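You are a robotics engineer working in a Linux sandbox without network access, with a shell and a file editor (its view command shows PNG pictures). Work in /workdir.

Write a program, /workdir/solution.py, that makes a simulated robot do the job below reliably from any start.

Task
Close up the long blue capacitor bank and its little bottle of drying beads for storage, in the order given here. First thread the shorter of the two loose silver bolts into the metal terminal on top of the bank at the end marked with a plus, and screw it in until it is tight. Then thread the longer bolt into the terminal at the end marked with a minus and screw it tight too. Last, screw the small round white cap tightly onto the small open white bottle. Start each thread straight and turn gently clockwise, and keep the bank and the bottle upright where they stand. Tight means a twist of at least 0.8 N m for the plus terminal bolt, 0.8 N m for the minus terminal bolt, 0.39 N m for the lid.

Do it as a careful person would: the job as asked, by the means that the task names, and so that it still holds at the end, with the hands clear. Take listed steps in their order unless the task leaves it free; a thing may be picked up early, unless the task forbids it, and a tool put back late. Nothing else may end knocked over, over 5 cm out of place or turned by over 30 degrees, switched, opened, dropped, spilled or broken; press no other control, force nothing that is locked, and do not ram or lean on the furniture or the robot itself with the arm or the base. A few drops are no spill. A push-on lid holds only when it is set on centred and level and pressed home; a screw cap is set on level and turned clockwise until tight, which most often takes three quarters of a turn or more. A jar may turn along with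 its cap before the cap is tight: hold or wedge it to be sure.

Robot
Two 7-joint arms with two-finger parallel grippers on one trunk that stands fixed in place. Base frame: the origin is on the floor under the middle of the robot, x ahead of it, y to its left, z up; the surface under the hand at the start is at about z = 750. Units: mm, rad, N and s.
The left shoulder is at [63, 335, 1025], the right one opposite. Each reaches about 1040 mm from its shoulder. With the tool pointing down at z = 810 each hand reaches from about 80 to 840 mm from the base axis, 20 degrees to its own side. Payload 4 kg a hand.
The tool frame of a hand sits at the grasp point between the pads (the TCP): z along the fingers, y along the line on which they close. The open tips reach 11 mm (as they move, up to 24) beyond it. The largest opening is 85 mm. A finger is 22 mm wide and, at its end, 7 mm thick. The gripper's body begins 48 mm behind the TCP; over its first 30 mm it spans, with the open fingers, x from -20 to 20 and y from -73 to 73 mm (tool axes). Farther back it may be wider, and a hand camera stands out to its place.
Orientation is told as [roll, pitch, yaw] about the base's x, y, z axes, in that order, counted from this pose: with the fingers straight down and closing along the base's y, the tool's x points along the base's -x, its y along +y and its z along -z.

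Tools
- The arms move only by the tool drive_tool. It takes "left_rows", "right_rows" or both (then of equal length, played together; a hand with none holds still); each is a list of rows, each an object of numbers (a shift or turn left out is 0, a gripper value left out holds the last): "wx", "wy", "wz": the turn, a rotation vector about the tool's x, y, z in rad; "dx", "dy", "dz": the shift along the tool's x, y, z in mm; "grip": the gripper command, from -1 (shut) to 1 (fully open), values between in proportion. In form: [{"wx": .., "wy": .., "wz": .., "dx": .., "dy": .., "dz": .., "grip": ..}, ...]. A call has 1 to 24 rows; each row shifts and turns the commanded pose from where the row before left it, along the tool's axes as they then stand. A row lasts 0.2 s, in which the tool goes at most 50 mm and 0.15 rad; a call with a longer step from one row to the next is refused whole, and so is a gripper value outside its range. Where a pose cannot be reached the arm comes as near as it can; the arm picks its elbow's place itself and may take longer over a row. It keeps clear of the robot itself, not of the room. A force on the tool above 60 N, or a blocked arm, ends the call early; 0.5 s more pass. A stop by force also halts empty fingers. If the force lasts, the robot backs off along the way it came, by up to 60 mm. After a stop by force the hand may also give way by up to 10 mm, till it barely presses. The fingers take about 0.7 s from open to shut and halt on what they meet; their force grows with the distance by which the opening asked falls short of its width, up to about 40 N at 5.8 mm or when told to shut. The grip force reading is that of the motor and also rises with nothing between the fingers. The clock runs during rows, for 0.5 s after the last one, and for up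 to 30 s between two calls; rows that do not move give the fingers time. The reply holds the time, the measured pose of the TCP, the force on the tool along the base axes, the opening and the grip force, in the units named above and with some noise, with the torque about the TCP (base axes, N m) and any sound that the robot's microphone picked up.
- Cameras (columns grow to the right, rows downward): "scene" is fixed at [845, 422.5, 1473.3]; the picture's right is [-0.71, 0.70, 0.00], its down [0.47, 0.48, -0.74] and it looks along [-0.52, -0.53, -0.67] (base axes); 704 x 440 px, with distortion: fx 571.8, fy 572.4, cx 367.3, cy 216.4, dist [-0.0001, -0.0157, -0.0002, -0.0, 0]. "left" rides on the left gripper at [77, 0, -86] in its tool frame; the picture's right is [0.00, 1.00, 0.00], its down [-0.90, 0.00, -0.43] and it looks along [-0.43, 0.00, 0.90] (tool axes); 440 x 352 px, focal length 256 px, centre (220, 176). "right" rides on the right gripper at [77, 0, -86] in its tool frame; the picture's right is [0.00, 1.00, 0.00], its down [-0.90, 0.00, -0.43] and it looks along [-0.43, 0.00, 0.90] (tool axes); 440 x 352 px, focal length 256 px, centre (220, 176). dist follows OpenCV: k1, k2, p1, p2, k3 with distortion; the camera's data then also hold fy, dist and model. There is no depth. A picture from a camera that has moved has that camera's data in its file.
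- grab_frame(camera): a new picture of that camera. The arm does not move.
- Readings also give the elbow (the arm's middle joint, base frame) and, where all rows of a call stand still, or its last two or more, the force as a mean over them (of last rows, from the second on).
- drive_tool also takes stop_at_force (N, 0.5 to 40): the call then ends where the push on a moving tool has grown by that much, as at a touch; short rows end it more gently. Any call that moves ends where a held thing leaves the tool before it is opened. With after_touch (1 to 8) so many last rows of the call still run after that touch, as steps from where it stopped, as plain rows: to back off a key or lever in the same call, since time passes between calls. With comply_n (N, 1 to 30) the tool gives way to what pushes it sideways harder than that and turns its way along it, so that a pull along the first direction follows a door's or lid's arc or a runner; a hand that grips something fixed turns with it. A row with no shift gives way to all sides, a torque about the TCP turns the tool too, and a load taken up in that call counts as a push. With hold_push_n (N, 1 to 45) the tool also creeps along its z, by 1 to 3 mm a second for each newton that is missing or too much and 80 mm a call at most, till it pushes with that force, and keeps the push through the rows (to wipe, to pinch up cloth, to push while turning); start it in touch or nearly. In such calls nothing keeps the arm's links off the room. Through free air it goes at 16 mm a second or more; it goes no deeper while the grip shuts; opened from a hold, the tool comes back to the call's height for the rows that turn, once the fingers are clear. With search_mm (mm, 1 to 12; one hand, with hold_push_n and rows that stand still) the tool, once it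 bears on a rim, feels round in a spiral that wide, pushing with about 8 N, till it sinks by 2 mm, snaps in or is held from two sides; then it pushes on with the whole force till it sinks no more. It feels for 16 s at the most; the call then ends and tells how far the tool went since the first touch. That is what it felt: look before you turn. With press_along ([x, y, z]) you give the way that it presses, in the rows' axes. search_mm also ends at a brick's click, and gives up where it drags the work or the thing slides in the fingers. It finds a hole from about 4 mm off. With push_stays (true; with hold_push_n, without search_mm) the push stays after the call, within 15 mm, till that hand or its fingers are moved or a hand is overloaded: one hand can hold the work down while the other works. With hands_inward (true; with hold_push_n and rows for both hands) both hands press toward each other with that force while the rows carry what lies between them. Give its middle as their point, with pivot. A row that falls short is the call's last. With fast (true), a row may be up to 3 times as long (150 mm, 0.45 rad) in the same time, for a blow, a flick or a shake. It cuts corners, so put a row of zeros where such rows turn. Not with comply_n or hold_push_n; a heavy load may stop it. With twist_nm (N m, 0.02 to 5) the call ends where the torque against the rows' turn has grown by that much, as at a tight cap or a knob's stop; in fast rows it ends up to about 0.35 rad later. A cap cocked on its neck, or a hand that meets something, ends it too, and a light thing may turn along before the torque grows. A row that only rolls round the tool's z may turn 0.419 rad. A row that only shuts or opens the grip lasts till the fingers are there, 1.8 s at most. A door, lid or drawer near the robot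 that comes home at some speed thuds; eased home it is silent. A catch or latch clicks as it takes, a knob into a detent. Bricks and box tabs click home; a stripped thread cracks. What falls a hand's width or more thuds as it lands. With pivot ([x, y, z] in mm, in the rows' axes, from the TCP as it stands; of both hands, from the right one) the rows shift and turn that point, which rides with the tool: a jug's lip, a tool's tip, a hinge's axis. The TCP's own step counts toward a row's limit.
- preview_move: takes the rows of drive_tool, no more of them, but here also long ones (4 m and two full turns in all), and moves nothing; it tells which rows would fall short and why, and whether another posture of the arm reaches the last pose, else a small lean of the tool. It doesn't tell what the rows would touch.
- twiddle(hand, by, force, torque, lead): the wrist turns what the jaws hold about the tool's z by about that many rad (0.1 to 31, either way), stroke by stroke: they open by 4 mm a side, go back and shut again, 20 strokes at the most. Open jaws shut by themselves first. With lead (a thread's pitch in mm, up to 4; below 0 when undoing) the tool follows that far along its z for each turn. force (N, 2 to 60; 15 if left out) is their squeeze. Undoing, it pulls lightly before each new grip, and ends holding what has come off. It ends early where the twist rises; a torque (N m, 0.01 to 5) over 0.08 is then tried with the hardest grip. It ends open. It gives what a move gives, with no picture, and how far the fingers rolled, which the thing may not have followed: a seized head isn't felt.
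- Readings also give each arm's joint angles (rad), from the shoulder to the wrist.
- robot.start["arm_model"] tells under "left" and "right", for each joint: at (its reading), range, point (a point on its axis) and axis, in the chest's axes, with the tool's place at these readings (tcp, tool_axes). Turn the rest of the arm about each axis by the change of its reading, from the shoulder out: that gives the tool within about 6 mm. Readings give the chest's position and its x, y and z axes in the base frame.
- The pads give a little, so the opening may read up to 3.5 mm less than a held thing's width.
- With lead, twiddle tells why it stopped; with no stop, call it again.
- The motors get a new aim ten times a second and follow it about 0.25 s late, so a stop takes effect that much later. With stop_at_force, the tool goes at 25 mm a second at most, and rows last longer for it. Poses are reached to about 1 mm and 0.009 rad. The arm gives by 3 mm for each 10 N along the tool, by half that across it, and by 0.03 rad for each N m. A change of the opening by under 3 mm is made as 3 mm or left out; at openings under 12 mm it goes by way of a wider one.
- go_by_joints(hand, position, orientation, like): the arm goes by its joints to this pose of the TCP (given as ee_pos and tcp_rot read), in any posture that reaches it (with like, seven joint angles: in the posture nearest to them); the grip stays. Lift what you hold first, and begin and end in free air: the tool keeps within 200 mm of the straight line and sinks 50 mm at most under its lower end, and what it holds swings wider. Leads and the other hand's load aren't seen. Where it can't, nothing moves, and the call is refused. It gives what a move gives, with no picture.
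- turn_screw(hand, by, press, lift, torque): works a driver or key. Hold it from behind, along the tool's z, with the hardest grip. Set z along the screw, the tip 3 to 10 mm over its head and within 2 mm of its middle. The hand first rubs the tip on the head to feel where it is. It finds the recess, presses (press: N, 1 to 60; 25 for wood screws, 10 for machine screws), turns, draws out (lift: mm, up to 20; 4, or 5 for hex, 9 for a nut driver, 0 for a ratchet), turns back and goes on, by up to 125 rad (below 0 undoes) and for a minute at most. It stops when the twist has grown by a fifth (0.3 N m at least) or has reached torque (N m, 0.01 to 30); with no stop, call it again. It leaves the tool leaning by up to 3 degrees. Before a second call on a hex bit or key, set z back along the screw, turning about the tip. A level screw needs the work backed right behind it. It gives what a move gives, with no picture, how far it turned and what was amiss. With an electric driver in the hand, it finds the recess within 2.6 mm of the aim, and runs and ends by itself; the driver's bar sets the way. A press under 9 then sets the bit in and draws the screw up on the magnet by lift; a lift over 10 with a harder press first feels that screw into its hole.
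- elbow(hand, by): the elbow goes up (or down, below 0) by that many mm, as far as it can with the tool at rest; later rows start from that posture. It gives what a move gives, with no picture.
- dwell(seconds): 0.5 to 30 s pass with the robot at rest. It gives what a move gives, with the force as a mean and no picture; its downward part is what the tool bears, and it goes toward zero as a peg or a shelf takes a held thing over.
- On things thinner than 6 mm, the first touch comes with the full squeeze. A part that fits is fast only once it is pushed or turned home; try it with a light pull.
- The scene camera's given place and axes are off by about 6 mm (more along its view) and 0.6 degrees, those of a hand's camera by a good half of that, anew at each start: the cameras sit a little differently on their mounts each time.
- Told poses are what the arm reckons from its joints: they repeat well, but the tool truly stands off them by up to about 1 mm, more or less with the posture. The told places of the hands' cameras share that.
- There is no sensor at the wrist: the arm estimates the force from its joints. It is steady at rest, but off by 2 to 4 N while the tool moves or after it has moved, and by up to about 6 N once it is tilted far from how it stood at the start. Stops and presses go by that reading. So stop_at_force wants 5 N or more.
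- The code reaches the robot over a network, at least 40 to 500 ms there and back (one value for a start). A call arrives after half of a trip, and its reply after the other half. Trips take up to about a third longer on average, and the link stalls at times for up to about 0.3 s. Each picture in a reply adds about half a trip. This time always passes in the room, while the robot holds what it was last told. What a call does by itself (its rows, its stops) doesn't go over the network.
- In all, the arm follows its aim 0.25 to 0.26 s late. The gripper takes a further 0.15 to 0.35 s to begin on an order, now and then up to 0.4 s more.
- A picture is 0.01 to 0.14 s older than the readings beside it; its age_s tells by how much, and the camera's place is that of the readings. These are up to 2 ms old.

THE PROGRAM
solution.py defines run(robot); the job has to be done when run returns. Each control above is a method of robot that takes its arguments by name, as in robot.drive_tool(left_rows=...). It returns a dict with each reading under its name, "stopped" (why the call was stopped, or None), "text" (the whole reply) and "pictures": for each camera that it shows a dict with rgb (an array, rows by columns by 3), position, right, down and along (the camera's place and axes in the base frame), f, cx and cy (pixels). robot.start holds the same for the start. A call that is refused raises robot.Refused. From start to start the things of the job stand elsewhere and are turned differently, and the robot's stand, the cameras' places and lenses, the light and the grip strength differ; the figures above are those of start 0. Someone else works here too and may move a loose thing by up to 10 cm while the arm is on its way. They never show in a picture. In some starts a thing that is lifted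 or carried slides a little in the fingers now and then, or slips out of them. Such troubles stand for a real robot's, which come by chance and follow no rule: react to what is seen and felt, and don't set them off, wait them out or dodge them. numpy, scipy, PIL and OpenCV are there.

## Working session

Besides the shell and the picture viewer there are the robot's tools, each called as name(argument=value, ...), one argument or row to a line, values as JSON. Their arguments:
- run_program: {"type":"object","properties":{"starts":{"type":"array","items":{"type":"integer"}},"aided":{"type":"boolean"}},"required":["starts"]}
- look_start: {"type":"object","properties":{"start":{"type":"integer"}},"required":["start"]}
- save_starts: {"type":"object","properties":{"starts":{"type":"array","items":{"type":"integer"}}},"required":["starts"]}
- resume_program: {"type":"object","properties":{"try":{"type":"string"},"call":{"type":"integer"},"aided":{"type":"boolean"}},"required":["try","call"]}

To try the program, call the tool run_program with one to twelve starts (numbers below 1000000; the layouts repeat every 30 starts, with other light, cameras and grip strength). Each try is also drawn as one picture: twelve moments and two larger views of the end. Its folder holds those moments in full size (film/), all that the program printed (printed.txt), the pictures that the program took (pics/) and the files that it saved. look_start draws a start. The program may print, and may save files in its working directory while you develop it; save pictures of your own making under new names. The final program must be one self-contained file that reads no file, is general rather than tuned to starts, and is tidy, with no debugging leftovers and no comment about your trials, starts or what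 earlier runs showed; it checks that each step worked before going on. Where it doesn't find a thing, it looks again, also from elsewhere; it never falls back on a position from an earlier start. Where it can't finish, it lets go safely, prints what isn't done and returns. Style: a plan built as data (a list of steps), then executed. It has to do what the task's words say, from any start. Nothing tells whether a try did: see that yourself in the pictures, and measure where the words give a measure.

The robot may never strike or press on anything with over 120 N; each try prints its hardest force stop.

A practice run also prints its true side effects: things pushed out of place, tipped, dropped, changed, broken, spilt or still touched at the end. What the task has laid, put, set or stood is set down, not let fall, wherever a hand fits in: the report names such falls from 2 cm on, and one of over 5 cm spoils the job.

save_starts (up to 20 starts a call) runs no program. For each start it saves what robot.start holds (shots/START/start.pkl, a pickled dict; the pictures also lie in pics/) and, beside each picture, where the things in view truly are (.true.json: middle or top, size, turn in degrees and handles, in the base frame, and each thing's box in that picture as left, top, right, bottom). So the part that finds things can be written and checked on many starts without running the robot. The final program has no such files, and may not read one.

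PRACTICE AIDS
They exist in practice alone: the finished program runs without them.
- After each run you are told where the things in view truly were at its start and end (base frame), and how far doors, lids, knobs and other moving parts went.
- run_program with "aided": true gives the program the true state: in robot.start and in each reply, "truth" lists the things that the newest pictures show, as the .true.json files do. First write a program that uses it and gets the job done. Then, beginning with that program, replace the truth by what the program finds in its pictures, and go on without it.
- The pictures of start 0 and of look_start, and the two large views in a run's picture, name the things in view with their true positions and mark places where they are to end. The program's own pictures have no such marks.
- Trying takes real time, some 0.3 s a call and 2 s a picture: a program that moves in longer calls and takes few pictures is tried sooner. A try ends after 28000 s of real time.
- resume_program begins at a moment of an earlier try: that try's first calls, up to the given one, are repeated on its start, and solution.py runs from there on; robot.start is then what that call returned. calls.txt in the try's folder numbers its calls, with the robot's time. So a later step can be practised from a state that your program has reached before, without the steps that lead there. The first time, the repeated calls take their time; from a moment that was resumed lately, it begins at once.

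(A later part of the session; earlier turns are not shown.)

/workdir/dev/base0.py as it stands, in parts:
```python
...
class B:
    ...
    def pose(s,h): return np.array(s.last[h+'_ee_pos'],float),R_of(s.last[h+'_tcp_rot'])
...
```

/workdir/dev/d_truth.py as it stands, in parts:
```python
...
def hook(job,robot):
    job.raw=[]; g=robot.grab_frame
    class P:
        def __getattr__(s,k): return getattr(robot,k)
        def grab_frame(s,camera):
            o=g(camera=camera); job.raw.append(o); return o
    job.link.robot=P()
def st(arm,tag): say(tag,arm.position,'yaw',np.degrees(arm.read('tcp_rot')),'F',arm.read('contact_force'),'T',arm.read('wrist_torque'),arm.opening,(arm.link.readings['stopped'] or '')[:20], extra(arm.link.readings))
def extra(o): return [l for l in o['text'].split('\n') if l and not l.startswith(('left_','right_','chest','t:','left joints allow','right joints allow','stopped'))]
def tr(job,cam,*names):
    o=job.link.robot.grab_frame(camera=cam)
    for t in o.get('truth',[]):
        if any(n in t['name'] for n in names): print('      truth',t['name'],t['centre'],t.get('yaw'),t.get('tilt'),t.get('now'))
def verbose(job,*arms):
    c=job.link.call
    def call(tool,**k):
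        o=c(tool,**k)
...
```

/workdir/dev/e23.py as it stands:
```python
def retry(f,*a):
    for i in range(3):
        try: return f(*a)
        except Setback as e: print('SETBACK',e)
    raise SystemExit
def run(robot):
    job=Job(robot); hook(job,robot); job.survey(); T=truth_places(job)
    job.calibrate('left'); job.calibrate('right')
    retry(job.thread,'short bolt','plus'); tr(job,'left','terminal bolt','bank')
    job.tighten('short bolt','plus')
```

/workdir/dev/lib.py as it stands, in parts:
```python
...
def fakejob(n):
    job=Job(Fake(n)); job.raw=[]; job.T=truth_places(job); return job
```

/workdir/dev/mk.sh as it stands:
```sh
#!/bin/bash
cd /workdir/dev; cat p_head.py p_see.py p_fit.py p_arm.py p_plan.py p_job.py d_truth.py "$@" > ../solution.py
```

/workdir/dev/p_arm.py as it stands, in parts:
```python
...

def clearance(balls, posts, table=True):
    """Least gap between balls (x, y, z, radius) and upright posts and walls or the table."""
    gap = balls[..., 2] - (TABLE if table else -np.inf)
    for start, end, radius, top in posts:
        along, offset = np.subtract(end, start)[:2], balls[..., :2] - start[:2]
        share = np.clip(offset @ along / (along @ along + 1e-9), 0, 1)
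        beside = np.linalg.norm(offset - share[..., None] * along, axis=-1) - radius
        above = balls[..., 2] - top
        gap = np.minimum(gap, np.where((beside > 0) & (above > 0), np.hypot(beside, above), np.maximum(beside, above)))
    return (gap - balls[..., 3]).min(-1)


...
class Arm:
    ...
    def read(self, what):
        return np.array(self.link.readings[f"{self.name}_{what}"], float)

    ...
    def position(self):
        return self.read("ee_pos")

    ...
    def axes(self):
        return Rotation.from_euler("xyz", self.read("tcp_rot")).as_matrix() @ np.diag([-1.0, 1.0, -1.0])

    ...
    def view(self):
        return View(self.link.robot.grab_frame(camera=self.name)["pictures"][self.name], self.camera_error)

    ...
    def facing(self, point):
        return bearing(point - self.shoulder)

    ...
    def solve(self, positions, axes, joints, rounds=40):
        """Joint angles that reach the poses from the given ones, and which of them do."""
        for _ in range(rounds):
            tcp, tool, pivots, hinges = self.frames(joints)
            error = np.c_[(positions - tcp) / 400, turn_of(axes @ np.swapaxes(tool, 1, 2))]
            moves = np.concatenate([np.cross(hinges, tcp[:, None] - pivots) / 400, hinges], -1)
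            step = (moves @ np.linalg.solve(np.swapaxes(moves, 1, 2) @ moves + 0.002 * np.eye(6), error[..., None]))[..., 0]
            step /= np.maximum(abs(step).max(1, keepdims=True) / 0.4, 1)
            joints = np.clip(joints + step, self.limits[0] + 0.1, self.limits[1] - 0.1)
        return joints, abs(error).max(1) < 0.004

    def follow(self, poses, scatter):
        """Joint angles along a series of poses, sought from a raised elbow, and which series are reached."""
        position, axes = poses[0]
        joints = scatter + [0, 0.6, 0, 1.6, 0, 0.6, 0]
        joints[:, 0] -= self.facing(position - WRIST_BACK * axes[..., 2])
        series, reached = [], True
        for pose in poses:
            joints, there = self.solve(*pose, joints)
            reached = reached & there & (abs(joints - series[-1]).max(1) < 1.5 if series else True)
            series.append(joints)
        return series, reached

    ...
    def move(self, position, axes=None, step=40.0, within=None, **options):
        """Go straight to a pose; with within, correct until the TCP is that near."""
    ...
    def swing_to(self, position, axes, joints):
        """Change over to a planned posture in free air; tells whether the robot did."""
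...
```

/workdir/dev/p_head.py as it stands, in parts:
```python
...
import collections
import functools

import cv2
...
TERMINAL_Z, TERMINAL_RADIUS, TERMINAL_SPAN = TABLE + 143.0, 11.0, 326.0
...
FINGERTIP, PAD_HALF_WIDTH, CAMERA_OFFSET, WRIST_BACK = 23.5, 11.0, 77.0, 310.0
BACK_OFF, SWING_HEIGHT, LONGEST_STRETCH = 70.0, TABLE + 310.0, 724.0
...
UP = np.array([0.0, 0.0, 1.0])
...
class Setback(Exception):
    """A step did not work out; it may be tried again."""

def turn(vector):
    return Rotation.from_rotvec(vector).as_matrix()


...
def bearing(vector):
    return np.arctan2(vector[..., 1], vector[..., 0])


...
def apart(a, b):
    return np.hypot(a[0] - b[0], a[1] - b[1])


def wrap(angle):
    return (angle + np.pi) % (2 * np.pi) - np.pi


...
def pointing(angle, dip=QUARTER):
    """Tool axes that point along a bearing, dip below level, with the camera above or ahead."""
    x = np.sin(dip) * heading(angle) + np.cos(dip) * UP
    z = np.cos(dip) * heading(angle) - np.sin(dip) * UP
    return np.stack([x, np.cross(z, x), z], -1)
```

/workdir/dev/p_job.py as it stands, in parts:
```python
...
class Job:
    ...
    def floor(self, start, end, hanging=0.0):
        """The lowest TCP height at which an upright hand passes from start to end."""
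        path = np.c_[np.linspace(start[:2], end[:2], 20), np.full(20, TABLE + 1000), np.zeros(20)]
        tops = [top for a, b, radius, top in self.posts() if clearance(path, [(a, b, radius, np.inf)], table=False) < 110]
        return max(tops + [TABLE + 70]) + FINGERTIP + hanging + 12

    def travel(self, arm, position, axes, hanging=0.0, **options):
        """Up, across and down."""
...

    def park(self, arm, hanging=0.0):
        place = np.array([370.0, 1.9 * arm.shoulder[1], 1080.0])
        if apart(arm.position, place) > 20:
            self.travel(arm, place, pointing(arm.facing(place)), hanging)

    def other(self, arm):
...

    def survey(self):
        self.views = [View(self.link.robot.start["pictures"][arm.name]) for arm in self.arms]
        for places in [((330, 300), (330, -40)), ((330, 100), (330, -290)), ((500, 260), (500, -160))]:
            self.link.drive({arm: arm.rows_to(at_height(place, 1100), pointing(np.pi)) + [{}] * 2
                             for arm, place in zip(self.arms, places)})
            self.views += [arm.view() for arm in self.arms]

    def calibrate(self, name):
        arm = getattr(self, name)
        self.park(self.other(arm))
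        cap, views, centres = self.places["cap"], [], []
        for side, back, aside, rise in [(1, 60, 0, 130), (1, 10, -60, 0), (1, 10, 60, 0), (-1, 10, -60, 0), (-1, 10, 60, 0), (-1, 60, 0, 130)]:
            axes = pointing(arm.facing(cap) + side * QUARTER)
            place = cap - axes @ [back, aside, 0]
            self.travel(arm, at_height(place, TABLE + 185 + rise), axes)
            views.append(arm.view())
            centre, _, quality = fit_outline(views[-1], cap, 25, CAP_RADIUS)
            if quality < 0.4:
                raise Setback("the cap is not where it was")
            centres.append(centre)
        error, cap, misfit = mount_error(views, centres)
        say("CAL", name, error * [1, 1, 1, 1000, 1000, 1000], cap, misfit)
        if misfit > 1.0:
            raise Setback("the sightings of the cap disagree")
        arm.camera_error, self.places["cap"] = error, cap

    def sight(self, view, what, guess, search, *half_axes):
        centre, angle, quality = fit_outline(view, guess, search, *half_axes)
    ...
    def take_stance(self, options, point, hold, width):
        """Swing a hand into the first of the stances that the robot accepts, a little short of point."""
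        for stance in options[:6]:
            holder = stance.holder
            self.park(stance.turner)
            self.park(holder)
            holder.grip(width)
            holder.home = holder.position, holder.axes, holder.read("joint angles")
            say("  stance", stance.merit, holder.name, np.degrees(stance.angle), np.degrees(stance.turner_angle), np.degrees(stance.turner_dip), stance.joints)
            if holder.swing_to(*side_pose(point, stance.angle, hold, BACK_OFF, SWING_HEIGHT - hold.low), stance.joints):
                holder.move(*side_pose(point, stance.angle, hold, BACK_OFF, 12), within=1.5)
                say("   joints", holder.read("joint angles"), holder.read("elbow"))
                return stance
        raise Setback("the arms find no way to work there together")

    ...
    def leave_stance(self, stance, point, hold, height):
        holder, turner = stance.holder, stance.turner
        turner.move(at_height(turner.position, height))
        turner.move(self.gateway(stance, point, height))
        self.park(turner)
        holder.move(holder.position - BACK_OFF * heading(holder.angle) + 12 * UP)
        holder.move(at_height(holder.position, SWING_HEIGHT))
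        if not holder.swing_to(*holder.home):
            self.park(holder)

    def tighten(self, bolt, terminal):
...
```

run_program(
  starts=[6],
  aided=true,
)

```text
start 6: the program crashed; ended at 47 s after 28 calls; force stops 0; side effects: none; picture: runs/025_start6/film.png
truly, at the start (base frame, mm): supercapacitor bank middle [590.0, -131.0, 821.0], turned -111.0 degrees; silica gel bottle middle [373.0, 249.0, 782.0], turned 65.0 degrees; plus terminal bolt middle [380.0, -180.0, 776.0], turned 90.0 degrees; lid middle [370.0, 120.0, 756.0], turned 90.0 degrees; steel parts dish middle [650.0, 345.0, 771.0], turned 90.0 degrees; insulating tape middle [620.0, 150.0, 759.0], turned 90.0 degrees; plus terminal nut middle [380.0, -180.0, 765.0], turned to 90.0 degrees (shut 0.0, open 7862.0); plus terminal washer middle [380.0, -180.0, 758.0], slid to -0.2 (shut 0.0, open 27.0); minus terminal bolt middle [380.0, -20.0, 784.0], turned 90.0 degrees; round battery middle [715.0, 241.0, 757.0], turned 78.0 degrees; nine-volt battery middle [718.0, 165.0, 774.0], turned 75.0 degrees; minus terminal nut middle [380.0, -20.0, 765.0], turned to 90.0 degrees (shut 0.0, open 12470.0); minus terminal washer middle [380.0, -20.0, 758.0], slid to -0.2 (shut 0.0, open 43.0); round battery middle [750.0, 241.0, 757.0], turned 98.0 degrees; pen pot middle [595.0, 570.0, 799.0], turned 90.0 degrees; nine-volt battery middle [730.0, 115.0, 774.0], turned 100.0 degrees
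truly, at the end (base frame, mm): supercapacitor bank middle [590.0, -131.0, 821.0], turned -111.0 degrees; silica gel bottle middle [373.0, 249.0, 782.0], turned 65.0 degrees; pen pot middle [595.0, 570.0, 799.0], turned 90.0 degrees; black box lid middle [626.0, -584.0, 813.0], turned 105.0 degrees; black storage box middle [626.0, -584.0, 789.0], turned 105.0 degrees; disc case lid middle [628.0, -590.0, 760.0], turned to -0.0 degrees (shut 0.0, open 175.0); clear disc case middle [628.0, -590.0, 754.0], turned 105.0 degrees
truly, parts that move: plus terminal nut turns from 0 (shut) to 7862 (open) degrees: 90 at the start, 90 to 90 on the way, 90 at the end; plus terminal washer slides from 0 (shut) to 27 (open) mm: -0.2 at the start, -0.2 to -0.2 on the way, -0.2 at the end; minus terminal nut turns from 0 (shut) to 12470 (open) degrees: 90 at the start, 90 to 90 on the way, 90 at the end; minus terminal washer slides from 0 (shut) to 43 (open) mm: -0.2 at the start, -0.2 to -0.2 on the way, -0.2 at the end; multimeter range dial turns from 0 (shut) to 180 (open) degrees: 54 at the start, 54 to 54 on the way, 54 at the end; disc case lid turns from 0 (shut) to 175 (open) degrees: -0 at the start, -0 to -0 on the way, -0 at the end
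CAL left [1.38, -0.94, 2.46, 0.72, 1.21, -0.11] [370.53, 120.05, 762.0] 0.19
Traceback (most recent call last):
  File "solution.py", line 774, in run
    job.calibrate('left'); job.calibrate('right')
                           ~~~~~~~~~~~~~^^^^^^^^^
  File "solution.py", line 552, in calibrate
    self.park(self.other(arm))
    ~~~~~~~~~^^^^^^^^^^^^^^^^^
  File "solution.py", line 538, in park
    self.travel(arm, place, pointing(arm.facing(place)), hanging)
    ~~~~~~~~~~~^^^^^^^^^^^^^^^^^^^^^^^^^^^^^^^^^^^^^^^^^^^^^^^^^^
  File "solution.py", line 533, in travel
    arm.move(position, axes, **options)
    ~~~~~~~~^^^^^^^^^^^^^^^^^^^^^^^^^^^
  File "solution.py", line 419, in move
    raise Setback(f"the {self.name} hand cannot reach {np.round(position)}")
<run_path>.Setback: the left hand cannot reach [ 370.  635. 1080.]
```

```bash
cd /workdir/dev && python - <<'EOF'
s=open('d_truth.py').read()
s=s.replace("    job.link.robot=P()\n","""    job.link.robot=P()
    c=job.link.call; f=open('trace.txt','w')
    def call(tool,**k):
        o=c(tool,**k)
        for h in ('left','right'):
            if h+'_rows' in k or k.get('hand')==h:
                print(o['t'],tool[:5],h[0],len(k.get(h+'_rows',[])),o[h+'_ee_pos'],np.round(np.degrees(o[h+'_tcp_rot'])).astype(int).tolist(),np.round(o[h+'_joint angles'],1).tolist(),'el',np.round(o[h+'_elbow']).astype(int).tolist(),'F',o[h+'_contact_force'],o[h+'_opening'],(o['stopped'] or '')[:90],extra(o) or '',file=f,flush=True)
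        return o
    job.link.call=call
""")
open('d_truth.py','w').write(s)
EOF
./mk.sh e23.py
```

```text
(no output)
```

run_program(
  starts=[6],
  aided=true,
)

```text
start 6: the program crashed; ended at 47 s after 28 calls; force stops 0; side effects: none; picture: runs/026_start6/film.png
truly, at the start (base frame, mm): supercapacitor bank middle [590.0, -131.0, 821.0], turned -111.0 degrees; silica gel bottle middle [373.0, 249.0, 782.0], turned 65.0 degrees; plus terminal bolt middle [380.0, -180.0, 776.0], turned 90.0 degrees; lid middle [370.0, 120.0, 756.0], turned 90.0 degrees; steel parts dish middle [650.0, 345.0, 771.0], turned 90.0 degrees; insulating tape middle [620.0, 150.0, 759.0], turned 90.0 degrees; plus terminal nut middle [380.0, -180.0, 765.0], turned to 90.0 degrees (shut 0.0, open 7862.0); plus terminal washer middle [380.0, -180.0, 758.0], slid to -0.2 (shut 0.0, open 27.0); minus terminal bolt middle [380.0, -20.0, 784.0], turned 90.0 degrees; round battery middle [715.0, 241.0, 757.0], turned 78.0 degrees; nine-volt battery middle [718.0, 165.0, 774.0], turned 75.0 degrees; minus terminal nut middle [380.0, -20.0, 765.0], turned to 90.0 degrees (shut 0.0, open 12470.0); minus terminal washer middle [380.0, -20.0, 758.0], slid to -0.2 (shut 0.0, open 43.0); round battery middle [750.0, 241.0, 757.0], turned 98.0 degrees; pen pot middle [595.0, 570.0, 799.0], turned 90.0 degrees; nine-volt battery middle [730.0, 115.0, 774.0], turned 100.0 degrees
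truly, at the end (base frame, mm): supercapacitor bank middle [590.0, -131.0, 821.0], turned -111.0 degrees; silica gel bottle middle [373.0, 249.0, 782.0], turned 65.0 degrees; pen pot middle [595.0, 570.0, 799.0], turned 90.0 degrees; black box lid middle [626.0, -584.0, 813.0], turned 105.0 degrees; black storage box middle [626.0, -584.0, 789.0], turned 105.0 degrees; disc case lid middle [628.0, -590.0, 760.0], turned to -0.0 degrees (shut 0.0, open 175.0); clear disc case middle [628.0, -590.0, 754.0], turned 105.0 degrees
truly, parts that move: plus terminal nut turns from 0 (shut) to 7862 (open) degrees: 90 at the start, 90 to 90 on the way, 90 at the end; plus terminal washer slides from 0 (shut) to 27 (open) mm: -0.2 at the start, -0.2 to -0.2 on the way, -0.2 at the end; minus terminal nut turns from 0 (shut) to 12470 (open) degrees: 90 at the start, 90 to 90 on the way, 90 at the end; minus terminal washer slides from 0 (shut) to 43 (open) mm: -0.2 at the start, -0.2 to -0.2 on the way, -0.2 at the end; multimeter range dial turns from 0 (shut) to 180 (open) degrees: 54 at the start, 54 to 54 on the way, 54 at the end; disc case lid turns from 0 (shut) to 175 (open) degrees: -0 at the start, -0 to -0 on the way, -0 at the end
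CAL left [1.98, -1.36, 2.88, 1.54, 3.06, -0.96] [370.35, 120.06, 762.0] 0.12
Traceback (most recent call last):
  File "solution.py", line 782, in run
    job.calibrate('left'); job.calibrate('right')
                           ~~~~~~~~~~~~~^^^^^^^^^
  File "solution.py", line 552, in calibrate
    self.park(self.other(arm))
    ~~~~~~~~~^^^^^^^^^^^^^^^^^
  File "solution.py", line 538, in park
    self.travel(arm, place, pointing(arm.facing(place)), hanging)
    ~~~~~~~~~~~^^^^^^^^^^^^^^^^^^^^^^^^^^^^^^^^^^^^^^^^^^^^^^^^^^
  File "solution.py", line 533, in travel
    arm.move(position, axes, **options)
    ~~~~~~~~^^^^^^^^^^^^^^^^^^^^^^^^^^^
  File "solution.py", line 419, in move
    raise Setback(f"the {self.name} hand cannot reach {np.round(position)}")
<run_path>.Setback: the left hand cannot reach [ 370.  635. 1080.]
```

```bash
cd /workdir; cut -c1-330 runs/026_start6/trace.txt
```

```text
2.3 drive l 7 [329.8, 300.1, 1099.7] [0, 0, 0] [-1.5, 0.3, -1.9, 1.8, 0.3, 1.5, 2.7] el [53, 447, 1429] F [-0.1, -1.9, 0.6] 85.2  
2.3 drive r 7 [329.7, -40.2, 1099.6] [0, 0, 0] [0.2, 0.3, -0.9, 1.4, 0.2, 1.5, 2.1] el [178, -315, 1428] F [0.6, -1.5, 0.2] 85.2  
5.0 drive l 9 [330.5, 99.3, 1099.4] [0, 0, 0] [-1.5, -0.3, -1.8, 1.6, -0.3, 1.5, 2.8] el [37, 210, 1428] F [-2.4, 0.3, 0.5] 85.2  
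5.0 drive r 9 [329.5, -289.7, 1100.7] [0, 0, 0] [-0.4, -0.1, -0.4, 1.8, -0.0, 1.5, 3.1] el [19, -321, 1444] F [-1.2, -0.2, 0.2] 85.2  
10.7 drive l 24 [420.5, 185.8, 1099.5] [0, 0, -168] [-1.9, -0.7, -1.3, 1.5, -0.7, 1.8, 0.2] el [142, 60, 1337] F [-0.5, 0.0, 2.5] 85.2  
10.7 drive r 24 [500.6, -160.8, 1100.4] [0, 0, 0] [0.0, 0.4, -0.6, 1.2, 0.2, 1.6, 2.6] el [235, -330, 1408] F [0.3, -1.1, -0.3] 85.2  
15.9 drive l 23 [499.7, 260.0, 1099.2] [0, 0, 0] [-2.3, -0.8, -1.4, 1.3, -0.8, 1.9, -2.6] el [245, 96, 1322] F [-1.0, -1.6, 0.2] 85.2  
15.9 drive r 23 [500.7, -160.8, 1100.4] [0, 0, 0] [0.0, 0.4, -0.6, 1.2, 0.2, 1.6, 2.6] el [235, -330, 1408] F [0.1, -1.9, -0.4] 85.2  
21.5 drive r 24 [388.2, -568.9, 1084.2] [0, 0, 167] [-0.5, 0.2, 0.2, 1.5, -0.0, 1.4, 0.5] el [142, -379, 1435] F [0.5, -1.1, -1.2] 85.2  
23.1 drive r 5 [369.4, -637.3, 1081.1] [0, 0, 136] [-0.6, 0.3, 0.3, 1.4, -0.1, 1.5, 0.1] el [166, -402, 1426] F [-1.0, -0.7, -0.8] 85.2  
27.1 drive l 17 [335.8, 69.6, 1066.5] [0, 0, -124] [-1.5, -0.4, -1.7, 1.6, -0.4, 1.5, -1.2] el [33, 148, 1403] F [-1.3, -0.4, 0.2] 85.2  
28.8 drive l 5 [414.0, 78.1, 934.5] [0, 0, -124] [-1.8, -0.7, -2.0, 1.7, -0.7, 1.2, -0.9] el [119, 69, 1350] F [-0.4, -0.6, -0.2] 85.2  
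30.3 drive l 4 [314.9, 145.5, 934.4] [0, 0, -125] [-1.5, -0.4, -1.7, 2.1, -0.5, 1.1, -0.9] el [41, 142, 1401] F [0.4, 0.2, 0.2] 85.2  
35.9 drive l 24 [326.2, 162.7, 934.3] [0, 0, 56] [-2.1, -0.2, -2.5, 2.1, -0.2, 0.9, 1.9] el [90, 242, 1436] F [0.2, -1.0, 1.3] 85.2  
37.6 drive l 5 [425.8, 94.3, 935.4] [0, 0, 56] [-2.2, -0.5, -2.5, 1.7, -0.3, 1.1, 1.9] el [161, 165, 1399] F [-1.2, 0.7, 0.3] 85.2  
39.3 drive l 5 [404.0, 170.0, 1065.3] [0, 0, 55] [-2.2, -0.2, -2.4, 1.6, -0.1, 1.4, 2.0] el [104, 243, 1435] F [-1.4, -1.1, -0.8] 85.2  
44.3 drive l 22 [373.1, 607.0, 1079.3] [0, 0, -147] [-3.1, -0.7, -1.5, 1.4, -0.7, 1.7, 0.9] el [331, 297, 1346] F [-0.2, -0.2, 1.1] 85.2  ['left hand out of reach, approached as far as the arm can: row 20 (row 20: joint 1 at its end (1 is at the shoulder); short by 6.0 mm and 0.035 rad)']
45.0 drive l 3 [373.7, 607.5, 1079.5] [0, 0, -146] [-3.1, -0.7, -1.5, 1.4, -0.7, 1.7, 0.9] el [331, 298, 1345] F [0.1, 0.3, 1.5] 85.2  ['left hand out of reach, approached as far as the arm can: row 1 (row 1: joint 1 at its end (1 is at the shoulder); short by 14.0 mm and 0.087 rad)']
45.8 drive l 3 [374.1, 608.2, 1079.5] [0, 1, -146] [-3.1, -0.7, -1.5, 1.4, -0.7, 1.7, 0.9] el [331, 296, 1345] F [-0.5, 0.9, 1.6] 85.2  ['left hand out of reach, approached as far as the arm can: row 1 (row 1: joint 1 at its end (1 is at the shoulder); short by 13.0 mm and 0.087 rad)']
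46.6 drive l 3 [374.5, 608.7, 1079.9] [0, 1, -146] [-3.1, -0.7, -1.5, 1.4, -0.7, 1.7, 0.9] el [331, 296, 1345] F [-1.0, 0.8, 1.1] 85.2  ['left hand out of reach, approached as far as the arm can: row 1 (row 1: joint 1 at its end (1 is at the shoulder); short by 13.0 mm and 0.087 rad)']
```

```bash
cd /workdir/dev && python - <<'EOF'
s=open('p_arm.py').read()
s=s.replace('''            moves = np.concatenate([np.cross(hinges, tcp[:, None] - pivots) / 400, hinges], -1)
''','''            moves = np.concatenate([np.cross(hinges, tcp[:, None] - pivots) / 400, hinges], -1) * JOINT_FREEDOM[:, None]
''')
s=s.replace("joints = np.clip(joints + step, self","joints = np.clip(joints + step * JOINT_FREEDOM, self")
s=s.replace('''

def clearance(''','''JOINT_FREEDOM = np.array([1, 1, 0.1, 1, 1, 1, 1])


def clearance(''',1)
s=s.replace('''        joints[:, 0] -= self.facing(position - WRIST_BACK * axes[..., 2])
''','''        facing = self.facing(position - WRIST_BACK * axes[..., 2])
        joints[:, 0] -= facing
        joints[:, 6] -= self.spin * wrap(bearing(np.cross(axes[..., 1], -UP)) - facing)
''')
s+='''
    def swing_upright(self, position, axes):
        """Go to a pose in free air with the elbow raised, where all joints have room."""
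        joints = self.follow([(position[None], axes[None])], np.zeros((1, 7)))[0][0][0]
        if abs(joints - self.read("joint angles")).max() < 0.9 or not self.swing_to(position, axes, joints):
            self.move(position, axes)
'''
open('p_arm.py','w').write(s)
s=open('p_job.py').read()
s=s.replace('''        place = np.array([370.0, 1.9 * arm.shoulder[1], 1080.0])
        if apart(arm.position, place) > 20:
            self.travel(arm, place, pointing(arm.facing(place)), hanging)
''','''        place, axes = self.berth(arm)
        if apart(arm.position, place) > 20:
            with contextlib.suppress(OutOfReach):
                self.travel(arm, place, axes, hanging)
            arm.swing_upright(place, axes)
''').replace('''    def park(self''','''    def berth(self, arm):
        place = np.array([480.0, 1.75 * arm.shoulder[1], SWING_HEIGHT])
        return place, pointing(arm.facing(place))

    def park(self''')
s=s.replace('''            holder.home = holder.position, holder.axes, holder.read("joint angles")
''','').replace('''        if not holder.swing_to(*holder.home):
            self.park(holder)
''','''        holder.swing_upright(*self.berth(holder))
''')
a=s.index("    def survey"); b=s.index("    def calibrate")
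s=s[:a]+'''    def survey(self):
        self.views = [(arm, self.link.robot.start["pictures"][arm.name]) for arm in self.arms]
        for arm in self.arms:
            arm.swing_upright(*self.berth(arm))
        for arm, outlooks in zip(self.arms, OUTLOOKS):
            for x, y, degrees in outlooks:
                arm.move(np.array([x, y, SWING_HEIGHT + 10]), pointing(np.radians(degrees)))
                self.views.append((arm, arm.view().picture))
            self.park(arm)

'''+s[b:]
s=s.replace("TABLE + 185 + rise), axes)","self.floor(cap, cap) + rise), axes)").replace("(1, 60, 0, 130)","(1, 60, 0, 120)").replace("(-1, 60, 0, 130)","(-1, 60, 0, 120)")
s=s.replace('''        arm.camera_error, self.places["cap"] = error, cap
''','''        arm.camera_error, self.places["cap"] = error, cap
        self.park(arm)
''')
open('p_job.py','w').write(s)
s=open('p_head.py').read()
s=s.replace("import functools\n","import contextlib\nimport functools\n")
s=s.replace('''def turn(vector)''','''class OutOfReach(Setback):
    """An arm fell short of a pose."""


def turn(vector)''',1)
s=s.replace("TRUNK = ","""OUTLOOKS = ([(490, 400, 0), (600, 170, 0), (400, -20, -90)], [(490, -300, 0), (600, -130, 0), (400, -60, 90)])
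TRUNK = """)
open('p_head.py','w').write(s)
s=open('p_arm.py').read()
s=s.replace('raise Setback(f"the {self.name} hand cannot','raise OutOfReach(f"the {self.name} hand cannot')
open('p_arm.py','w').write(s)
EOF
grep -n "self.floor(cap, cap)" p_job.py; ./mk.sh e23.py; python -c "
from lib import *
j=fakejob(6)
for a in j.arms:
  for d in (0,90,-90,150):
    p,ax=j.berth(a); ax=pointing(a.facing(p)+np.radians(d)); print(a.spin,a.follow([(p[None],ax[None])],np.zeros((1,7))))
"; OMP_NUM_THREADS=1 python t2.py
```

```text
72:            self.travel(arm, at_height(place, self.floor(cap, cap) + rise), axes)
1.0 ([array([[-5.47821074e-01,  4.40059179e-01,  1.52751456e-05,
         1.24554148e+00, -7.26338146e-05,  1.45602778e+00,
         1.37771902e-02]])], array([ True]))
1.0 ([array([[-5.47735223e-01,  4.39879533e-01,  1.53508078e-05,
         1.24582425e+00, -7.27098924e-05,  1.45592457e+00,
        -1.55710483e+00]])], array([ True]))
1.0 ([array([[-5.47673884e-01,  4.40164747e-01,  1.57059490e-05,
         1.24537529e+00, -7.27372662e-05,  1.45608836e+00,
         1.58442665e+00]])], array([ True]))
1.0 ([array([[-5.47618962e-01,  4.39918762e-01,  1.56581713e-05,
         1.24576249e+00, -7.27940872e-05,  1.45594705e+00,
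        -2.60441831e+00]])], array([ True]))
-1.0 ([array([[-0.54669944,  0.44147627,  0.00846027,  1.24304746, -0.00362169,
         1.45725327,  0.01613966]])], array([ True]))
-1.0 ([array([[-0.54670429,  0.44147503,  0.00846031,  1.24304942, -0.00362173,
         1.45725087,  1.58693781]])], array([ True]))
-1.0 ([array([[-0.54670054,  0.44148227,  0.00846017,  1.243038  , -0.00362339,
         1.45725675, -1.55465242]])], array([ True]))
-1.0 ([array([[-0.54670592,  0.4414789 ,  0.00846028,  1.24304332, -0.0036229 ,
         1.45725281,  2.63413501]])], array([ True]))multiprocessing.pool.RemoteTraceback: 
"""
Traceback (most recent call last):
  File "/workdir/dev/t2.py", line 18, in one
    s=S[0]; out.append(' '.join(map(str,(n,name,p[:2].round(),len(S),sum(x.merit>0.3 for x in S),'%.2f'%s.merit,s.holder.name,round(np.degrees(wrap(s.angle))),round(np.degrees(s.turner_angle-s.angle)),round(np.degrees(s.turner_dip)),s.joints.round(1),PARTS[id(s)].round(1) if s.merit<0.6 else ''))))
                                                                                                                                                                                                                                                           ^^^^^
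NameError: name 'PARTS' is not defined
"""

The above exception was the direct cause of the following exception:

Traceback (most recent call last):
  File "/workdir/dev/t2.py", line 21, in <module>
    with mp.Pool(2) as P: R=P.map(one,range(30))
                            ~~~~~^^^^^^^^^^^^^^^
NameError: name 'PARTS' is not defined
```

```bash
cd /workdir/dev && sed -i 's/joints\[:, 0\] -= facing/joints[:, 0] -= self.spin * facing/' p_arm.py && sed -i "s/,PARTS\[id(s)\].round(1) if s.merit<0.6 else ''//" t2.py && OMP_NUM_THREADS=1 python t2.py; ./mk.sh e23.py
```

```text
0 bottle [533. 185.] NONE
1 bottle [455. 327.] NONE
2 bottle [547. 227.] NONE
3 bottle [504. 385.] NONE
4 bottle [299. 257.] NONE
5 bottle [259. 183.] NONE
6 bottle [373. 249.] NONE
7 bottle [303. 324.] NONE
8 bottle [513. 392.] NONE
9 bottle [489. 160.] NONE
10 bottle [457. 418.] NONE
11 bottle [433. 247.] NONE
12 bottle [464. 424.] NONE
13 bottle [306.  13.] NONE
14 bottle [396. 302.] NONE
15 bottle [338. 441.] NONE
17 bottle [381. 154.] NONE
18 bottle [371. 342.] NONE
20 bottle [377. 322.] NONE
21 bottle [379. 286.] NONE
22 minus [ 387. -298.] 17 2 0.44 right 90 -90 84 [-1.3  0.8 -0.7  1.7 -0.6  1.7  2.3]
22 bottle [399. 238.] NONE
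23 bottle [400. 419.] NONE
24 bottle [495. 333.] NONE
25 bottle [309. 406.] NONE
26 bottle [348. 341.] NONE
28 bottle [348. 330.] NONE
29 bottle [306. 142.] NONE
```

run_program(
  starts=[6],
  aided=true,
)

```text
start 6: the program crashed; ended at 24 s after 8 calls; force stops 0; side effects: none; picture: runs/027_start6/film.png
truly, at the start (base frame, mm): supercapacitor bank middle [590.0, -131.0, 821.0], turned -111.0 degrees; silica gel bottle middle [373.0, 249.0, 782.0], turned 65.0 degrees; plus terminal bolt middle [380.0, -180.0, 776.0], turned 90.0 degrees; lid middle [370.0, 120.0, 756.0], turned 90.0 degrees; steel parts dish middle [650.0, 345.0, 771.0], turned 90.0 degrees; insulating tape middle [620.0, 150.0, 759.0], turned 90.0 degrees; plus terminal nut middle [380.0, -180.0, 765.0], turned to 90.0 degrees (shut 0.0, open 7862.0); plus terminal washer middle [380.0, -180.0, 758.0], slid to -0.2 (shut 0.0, open 27.0); minus terminal bolt middle [380.0, -20.0, 784.0], turned 90.0 degrees; round battery middle [715.0, 241.0, 757.0], turned 78.0 degrees; nine-volt battery middle [718.0, 165.0, 774.0], turned 75.0 degrees; minus terminal nut middle [380.0, -20.0, 765.0], turned to 90.0 degrees (shut 0.0, open 12470.0); minus terminal washer middle [380.0, -20.0, 758.0], slid to -0.2 (shut 0.0, open 43.0); round battery middle [750.0, 241.0, 757.0], turned 98.0 degrees; pen pot middle [595.0, 570.0, 799.0], turned 90.0 degrees; nine-volt battery middle [730.0, 115.0, 774.0], turned 100.0 degrees
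truly, at the end (base frame, mm): supercapacitor bank middle [590.0, -131.0, 821.0], turned -111.0 degrees; silica gel bottle middle [373.0, 249.0, 782.0], turned 65.0 degrees; minus terminal bolt middle [380.0, -20.0, 784.0], turned 90.0 degrees; black box lid middle [626.0, -584.0, 813.0], turned 105.0 degrees; minus terminal nut middle [380.0, -20.0, 765.0], turned to 90.0 degrees (shut 0.0, open 12470.0); minus terminal washer middle [380.0, -20.0, 758.0], slid to -0.2 (shut 0.0, open 43.0); black storage box middle [626.0, -584.0, 789.0], turned 105.0 degrees; plus terminal bolt middle [380.0, -180.0, 776.0], turned 90.0 degrees; disc case lid middle [628.0, -590.0, 760.0], turned to -0.0 degrees (shut 0.0, open 175.0); clear disc case middle [628.0, -590.0, 754.0], turned 105.0 degrees; lid middle [370.0, 120.0, 756.0], turned 90.0 degrees; plus terminal nut middle [380.0, -180.0, 765.0], turned to 90.0 degrees (shut 0.0, open 7862.0); plus terminal washer middle [380.0, -180.0, 758.0], slid to -0.2 (shut 0.0, open 27.0); insulating tape middle [620.0, 150.0, 759.0], turned 90.0 degrees; black test probe middle [728.0, -393.0, 756.0], turned 57.0 degrees; black probe lead middle [772.0, -443.0, 754.0]
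truly, parts that move: plus terminal nut turns from 0 (shut) to 7862 (open) degrees: 90 at the start, 90 to 90 on the way, 90 at the end; plus terminal washer slides from 0 (shut) to 27 (open) mm: -0.2 at the start, -0.2 to -0.2 on the way, -0.2 at the end; minus terminal nut turns from 0 (shut) to 12470 (open) degrees: 90 at the start, 90 to 90 on the way, 90 at the end; minus terminal washer slides from 0 (shut) to 43 (open) mm: -0.2 at the start, -0.2 to -0.2 on the way, -0.2 at the end; disc case lid turns from 0 (shut) to 175 (open) degrees: -0 at the start, -0 to -0 on the way, -0 at the end
Traceback (most recent call last):
  File "solution.py", line 804, in run
    job=Job(robot); hook(job,robot); job.survey(); T=truth_places(job)
                                     ~~~~~~~~~~^^
  File "solution.py", line 572, in survey
    self.park(arm)
    ~~~~~~~~~^^^^^
  File "solution.py", line 558, in park
    self.travel(arm, place, axes, hanging)
    ~~~~~~~~~~~^^^^^^^^^^^^^^^^^^^^^^^^^^^
  File "solution.py", line 543, in travel
    height = self.floor(arm.position, position, hanging)
  File "solution.py", line 538, in floor
    tops = [top for a, b, radius, top in self.posts() if clearance(path, [(a, b, radius, np.inf)], table=False) < 110]
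                                         ~~~~~~~~~~^^
  File "solution.py", line 527, in posts
    posts = [(self.places["plus"], self.places["minus"], BANK_RADIUS, TERMINAL_Z)]
              ~~~~~~~~~~~^^^^^^^^
KeyError: 'plus'
```

```bash
cd /workdir/dev && sed -i 's/max(1) < 1.5 if series/max(1) < 1.8 if series/' p_arm.py && python - <<'EOF'
s=open('p_job.py').read()
s=s.replace('''BANK_RADIUS, TERMINAL_Z)]
        for name''','''BANK_RADIUS, TERMINAL_Z)] if "plus" in self.places else []
        for name''')
open('p_job.py','w').write(s)
EOF
OMP_NUM_THREADS=1 python t2.py; ./mk.sh e23.py
```

```text
2 bottle [547. 227.] 50 0 0.13 right 30 45 90 [ 1.1  0.5 -0.1  2.  -0.8 -1.   0.5]
7 bottle [303. 324.] 14 0 0.06 left -60 131 90 [-1.6  0.5 -0.3  2.2  2.5 -1.7 -0.4]
9 bottle [489. 160.] 47 0 0.16 left -84 131 90 [-1.   0.8 -0.7  1.8  2.2 -1.3 -0.9]
22 minus [ 387. -298.] 17 2 0.44 right 90 -90 84 [-1.3  0.8 -0.7  1.7 -0.6  1.7  2.3]
22 bottle [399. 238.] 43 0 0.17 right 126 -41 90 [ 0.3  1.  -0.2  1.1 -1.2  1.6  2. ]
25 bottle [309. 406.] 27 0 0.13 right 66 45 90 [ 1.3  0.5 -0.   2.  -0.3 -0.8  0.2]
26 bottle [348. 341.] 28 0 0.13 right 72 45 90 [ 0.9  0.5 -0.2  2.1  0.2 -0.9 -0. ]
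29 bottle [306. 142.] 41 0 0.18 right 102 -41 90 [-0.   0.5 -0.4  2.2  1.6 -1.2 -0.5]
```

run_program(
  starts=[6],
  aided=true,
)

```text
start 6: the program ran to its end; ended at 433 s after 208 calls; force stops 0; side effects: none; picture: runs/028_start6/film.png
truly, at the start (base frame, mm): supercapacitor bank middle [590.0, -131.0, 821.0], turned -111.0 degrees; silica gel bottle middle [373.0, 249.0, 782.0], turned 65.0 degrees; plus terminal bolt middle [380.0, -180.0, 776.0], turned 90.0 degrees; lid middle [370.0, 120.0, 756.0], turned 90.0 degrees; steel parts dish middle [650.0, 345.0, 771.0], turned 90.0 degrees; insulating tape middle [620.0, 150.0, 759.0], turned 90.0 degrees; plus terminal nut middle [380.0, -180.0, 765.0], turned to 90.0 degrees (shut 0.0, open 7862.0); plus terminal washer middle [380.0, -180.0, 758.0], slid to -0.2 (shut 0.0, open 27.0); minus terminal bolt middle [380.0, -20.0, 784.0], turned 90.0 degrees; round battery middle [715.0, 241.0, 757.0], turned 78.0 degrees; nine-volt battery middle [718.0, 165.0, 774.0], turned 75.0 degrees; minus terminal nut middle [380.0, -20.0, 765.0], turned to 90.0 degrees (shut 0.0, open 12470.0); minus terminal washer middle [380.0, -20.0, 758.0], slid to -0.2 (shut 0.0, open 43.0); round battery middle [750.0, 241.0, 757.0], turned 98.0 degrees; pen pot middle [595.0, 570.0, 799.0], turned 90.0 degrees; nine-volt battery middle [730.0, 115.0, 774.0], turned 100.0 degrees
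truly, at the end (base frame, mm): supercapacitor bank middle [590.0, -130.0, 821.0], turned -111.0 degrees; silica gel bottle middle [373.0, 249.0, 782.0], turned 65.0 degrees; black box lid middle [626.0, -584.0, 813.0], turned 105.0 degrees; pen pot middle [595.0, 570.0, 799.0], turned 90.0 degrees; black storage box middle [626.0, -584.0, 789.0], turned 105.0 degrees; disc case lid middle [628.0, -590.0, 760.0], turned to -0.0 degrees (shut 0.0, open 175.0); clear disc case middle [628.0, -590.0, 754.0], turned 105.0 degrees; blank disc middle [714.0, -720.0, 811.0], turned -150.0 degrees; shrink-wrapped pack of blank discs middle [714.0, -720.0, 782.0], turned 90.0 degrees; disc spindle middle [714.0, -720.0, 804.0], turned 90.0 degrees; yellow duster middle [752.0, 537.0, 751.0], its own corners [[855.0, 437.0, 751.0], [854.0, 634.0, 751.0], [655.0, 634.0, 751.0], [657.0, 437.0, 752.0]], 100% lying open; steel parts dish middle [650.0, 345.0, 771.0], turned 90.0 degrees; black test probe middle [728.0, -393.0, 756.0], turned 57.0 degrees; red test probe middle [773.0, -452.0, 758.0], turned 89.0 degrees; black probe lead middle [772.0, -443.0, 754.0]
truly, parts that move: plus terminal nut turns from 0 (shut) to 7862 (open) degrees: 90 at the start, 90 to 90 on the way, 90 at the end; plus terminal washer slides from 0 (shut) to 27 (open) mm: -0.2 at the start, -0.2 to 0 on the way, -0.1 at the end; minus terminal nut turns from 0 (shut) to 12470 (open) degrees: 90 at the start, 90 to 90 on the way, 90 at the end; minus terminal washer slides from 0 (shut) to 43 (open) mm: -0.2 at the start, -0.2 to -0.2 on the way, -0.2 at the end; disc case lid turns from 0 (shut) to 175 (open) degrees: -0 at the start, -0 to -0 on the way, -0 at the end; black probe-end clip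 lever turns from 0 (shut) to 38 (open) degrees: 3.1 at the start, 3.1 to 3.1 on the way, 3.1 at the end; red probe-end clip lever turns from 0 (shut) to 38 (open) degrees: 3.4 at the start, 3.4 to 3.4 on the way, 3.4 at the end; multimeter range dial turns from 0 (shut) to 180 (open) degrees: 54 at the start, 54 to 54 on the way, 54 at the end
 truth plus terminal bolt [648.0, 18.0, 911.0] -124.0 0 None
      truth minus terminal bolt [380.0, -20.0, 784.0] 90.0 0 None
   T 0.3 0.23 27.2 28.1 [-2.0, 0.3, 1.6] [0.4, 2.9, -0.4] 2.21
      truth plus terminal bolt [648.0, 18.0, 911.0] -126.0 0 None
      truth minus terminal bolt [380.0, -20.0, 784.0] 90.0 0 None
   T 0.41 0.45 27.2 28.1 [-1.3, 0.7, 1.5] [-1.7, 1.3, -0.7] -0.21
      truth plus terminal bolt [648.0, 18.0, 911.0] -128.0 0 None
      truth minus terminal bolt [380.0, -20.0, 784.0] 90.0 0 None
   T 0.09 0.39 26.9 28.1 [0.9, 0.8, 1.1] [-0.3, 2.6, -1.3] -2.38
      truth plus terminal bolt [648.0, 17.0, 911.0] -128.0 0 None
      truth minus terminal bolt [380.0, -20.0, 784.0] 90.0 0 None
   T 0.48 0.29 26.9 28.1 [0.5, -0.7, 1.5] [-3.6, 1.1, -0.8] -4.67
      truth plus terminal bolt [648.0, 17.0, 911.0] -128.0 0 None
      truth minus terminal bolt [380.0, -20.0, 784.0] 90.0 0 None
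   T 0.19 0.24 27.5 28.1 [2.0, 0.3, 2.4] [-0.4, 0.4, 0.7] -7.08
      truth plus terminal bolt [649.0, 17.0, 911.0] -128.0 0 None
      truth minus terminal bolt [380.0, -20.0, 784.0] 90.0 0 None
   T 0.4 0.36 27.5 27.5 [2.1, -0.8, 1.3] [-2.1, -0.1, -1.4] -9.32
      truth plus terminal bolt [649.0, 17.0, 911.0] -128.0 0 None
      truth minus terminal bolt [380.0, -20.0, 784.0] 90.0 0 None
   T 0.22 0.29 27.5 27.5 [2.9, 0.4, 1.8] [-1.6, -0.3, -1.1] -11.49
      truth plus terminal bolt [649.0, 17.0, 911.0] -129.0 0 None
      truth minus terminal bolt [380.0, -20.0, 784.0] 90.0 0 None
   T 0.39 0.37 27.5 27.5 [-0.8, 3.2, 2.0] [-0.1, -1.0, -0.3] -13.73
      truth plus terminal bolt [649.0, 17.0, 911.0] -130.0 0 None
      truth minus terminal bolt [380.0, -20.0, 784.0] 90.0 0 None
   T 0.48 0.35 27.5 27.5 [1.4, 2.2, 1.2] [-0.1, -0.1, 0.2] -16.31
      truth plus terminal bolt [649.0, 17.0, 911.0] -131.0 0 None
      truth minus terminal bolt [380.0, -20.0, 784.0] 90.0 0 None
   T 0.52 0.39 27.5 27.5 [0.9, 0.7, 1.6] [0.9, 1.6, -0.1] -18.14
      truth plus terminal bolt [649.0, 17.0, 911.0] -132.0 0 None
      truth minus terminal bolt [380.0, -20.0, 784.0] 90.0 0 None
   T 0.55 0.32 27.5 28.1 [1.1, 0.7, 0.3] [0.2, 2.8, 0.8] -20.43
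      truth plus terminal bolt [649.0, 17.0, 911.0] -133.0 0 None
      truth minus terminal bolt [380.0, -20.0, 784.0] 90.0 0 None
      truth supercapacitor bank [590.0, -130.0, 821.0] -111.0 0 None
      truth plus terminal bolt [649.0, 17.0, 911.0] -133.0 0 None
      truth minus terminal bolt [380.0, -20.0, 784.0] 90.0 0 None
```

```bash
cd /workdir; grep -v "minus terminal" runs/028_start6/printed.txt | head -52 | cut -c1-200; ls runs/028_start6/pics | tail -32 | grep png | tr '\n' ' '
```

```text
CAL left [2.32, -1.54, 2.49, 3.04, 5.84, -1.59] [370.26, 120.15, 762.0] 0.13
CAL right [-1.04, 0.48, -6.1, 4.24, 0.58, -0.63] [369.21, 119.52, 762.0] 0.27
  sight short bolt [379.92, -179.84, 759.3] 0.0 0.66
  sight short bolt [380.24, -179.74, 759.3] 0.0 0.75
  gripped [380.6, -179.3, 821.7] yaw [0.17, -0.17, 122.21] F [-0.2, -0.7, -0.7] T [0.13, -0.15, -0.16] 14.8  []
  sight short bolt [667.91, 57.17, 915.9] 0.0 0.78
  sight terminal [647.25, 17.26, 893.0] 0.0 0.99
  sight short bolt [626.59, -23.3, 916.2] 0.0 0.88
  sight terminal [647.84, 16.97, 893.0] 0.0 1.0
  washer [0.3, 0.68, 62.4] hole [647.54, 17.11, 893.0]
  touch [646.6, 17.2, 964.7] yaw [0.11, 0.0, -117.97] F [0.6, 0.2, 0.0] T [-0.16, 0.03, -0.12] 14.5 stopped in row 6 (le []
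  turned [647.4, 18.1, 963.9] yaw [0.4, -0.11, 62.11] F [-2.7, 1.8, 5.8] T [0.19, -0.22, -0.2] 12.8  []
  pulled [647.5, 18.1, 963.9] yaw [0.8, -0.23, 61.99] F [-2.5, 1.5, -5.4] T [0.16, -0.31, -0.21] 12.8  []
  stroke 3.15 total 1.00 [648.8, 17.1, 963.6] yaw [0.69, -0.4, 61.71] F [-3.6, 1.9, 0.3] T [0.2, -0.2, -0.14] 12.8  []
  stroke 3.15 total 1.50 [647.7, 18.0, 963.2] yaw [0.11, -0.29, 61.59] F [2.8, 0.7, 1.3] T [0.22, -0.21, -0.23] 12.8  []
  stroke 3.15 total 2.00 [647.5, 18.0, 962.5] yaw [-0.17, 0.52, 61.31] F [-0.3, -0.3, 2.3] T [-0.01, -0.03, -0.06] 12.8  []
  stroke 3.15 total 2.50 [647.9, 18.7, 961.2] yaw [-0.57, -0.4, 61.59] F [-0.8, 1.0, 0.1] T [0.09, -0.17, -0.11] 12.8  []
  stroke 3.14 total 3.00 [647.7, 17.9, 960.5] yaw [-0.29, -0.11, 61.54] F [-0.6, 2.2, -1.9] T [0.11, -0.25, -0.05] 12.8  []
  stroke 0.25 total 3.04 [647.5, 17.4, 960.9] yaw [0.11, 0.17, -132.98] F [-2.1, 0.0, -0.4] T [-0.04, -0.25, -0.06] 12.8 stopped in row 3 (le []
  stroke 3.15 total 3.54 [648.2, 18.1, 959.8] yaw [0.4, 0.11, 61.48] F [0.7, 1.9, 0.1] T [0.33, -0.06, -0.15] 12.8  []
  stroke 3.14 total 4.04 [648.5, 19.1, 960.2] yaw [0.0, 0.4, 61.42] F [-1.0, -0.4, -0.5] T [-0.11, -0.07, -0.11] 12.8  []
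  stroke 3.14 total 4.54 [648.0, 17.9, 958.5] yaw [0.29, -0.06, 61.99] F [0.3, 2.3, 1.4] T [0.09, -0.21, -0.02] 12.8  []
  stroke 3.15 total 5.05 [647.9, 17.5, 957.9] yaw [-0.29, -0.11, 61.82] F [-0.9, 2.7, -0.3] T [0.14, -0.24, -0.12] 12.8  []
  stroke 3.14 total 5.54 [647.8, 18.1, 957.7] yaw [-0.29, -0.29, 61.88] F [0.2, 2.5, 0.9] T [-0.11, -0.01, -0.1] 12.8  []
  stroke 3.00 total 6.02 [647.9, 17.9, 957.4] yaw [0.11, 0.11, 69.61] F [-1.0, -0.6, 0.6] T [0.24, -0.36, -0.1] 13.3 stopped in row 23 (l []
  stroke 1.06 total 6.19 [648.0, 17.9, 956.6] yaw [0.29, -0.52, -178.88] F [-0.2, -1.2, 0.9] T [0.04, -0.29, -0.14] 13.9 stopped in row 9 (le []
  stroke 0.02 total 6.20 [647.6, 17.5, 957.0] yaw [0.0, -0.4, -119.18] F [-0.8, -1.6, -0.1] T [0.19, -0.29, 0.14] 13.9 stopped in row 2 (le []
      truth supercapacitor bank [590.0, -130.0, 821.0] -111.0 0 None
      truth plus terminal bolt [648.0, 18.0, 911.0] -122.0 0 None
  stance 1.0 left 276.0 366.0 90.0 [-0.11, 0.8, 0.04, 1.42, -1.43, 1.51, 2.22]
   joints [-0.15, 1.07, -0.02, 1.44, -1.43, 1.44, 2.51] [425.0, 389.7, 1225.7]
  sight washer [647.82, 17.14, 894.3] 0.0 0.76
  side touch True [646.7, 32.1, 902.6] yaw [0.11, 80.1, 96.03] F [0.3, 1.2, 2.4] T [-0.05, 0.02, 0.02] 42.3 stopped in row 12 (l []
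  side grip [646.1, 32.4, 903.4] yaw [0.0, 79.98, 95.91] F [-1.0, 1.1, 1.0] T [-0.08, -0.07, 0.0] 27.5  []
  top touch True [647.3, 17.8, 912.4] yaw [0.17, 0.34, -173.89] F [0.0, -0.3, 1.0] T [0.18, -0.14, -0.01] 38.1 stopped in row 18 (r []
  top grip [647.4, 18.0, 913.9] yaw [0.11, 0.4, -173.78] F [-0.2, 0.8, -0.4] T [0.21, -0.23, -0.02] 28.1  []
  side [646.1, 32.4, 903.3] yaw [0.11, 79.98, 96.03] F [-1.3, 1.1, 1.1] T [-0.03, -0.04, 0.05] 27.5  []
      truth supercapacitor bank [590.0, -130.0, 821.0] -111.0 0 None
      truth plus terminal bolt [648.0, 18.0, 911.0] -122.0 0 None
   T 0.27 0.2 27.5 28.1 [-1.7, 0.3, 1.2] [0.6, 3.5, -0.1] 4.27
      truth plus terminal bolt [648.0, 18.0, 911.0] -124.0 0 None
   T 0.3 0.23 27.2 28.1 [-2.0, 0.3, 1.6] [0.4, 2.9, -0.4] 2.21
      truth plus terminal bolt [648.0, 18.0, 911.0] -126.0 0 None
   T 0.41 0.45 27.2 28.1 [-1.3, 0.7, 1.5] [-1.7, 1.3, -0.7] -0.21
      truth plus terminal bolt [648.0, 18.0, 911.0] -128.0 0 None
   T 0.09 0.39 26.9 28.1 [0.9, 0.8, 1.1] [-0.3, 2.6, -1.3] -2.38
      truth plus terminal bolt [648.0, 17.0, 911.0] -128.0 0 None
   T 0.48 0.29 26.9 28.1 [0.5, -0.7, 1.5] [-3.6, 1.1, -0.8] -4.67
      truth plus terminal bolt [648.0, 17.0, 911.0] -128.0 0 None
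   T 0.19 0.24 27.5 28.1 [2.0, 0.3, 2.4] [-0.4, 0.4, 0.7] -7.08
      truth plus terminal bolt [649.0, 17.0, 911.0] -128.0 0 None
   T 0.4 0.36 27.5 27.5 [2.1, -0.8, 1.3] [-2.1, -0.1, -1.4] -9.32
187_left.png 197_left.png 211_right.png 213_right.png 215_right.png 217_right.png 220_right.png 222_right.png 224_right.png 226_right.png 228_right.png 230_right.png 232_right.png 234_right.png 236_right.png 238_right.png 
```

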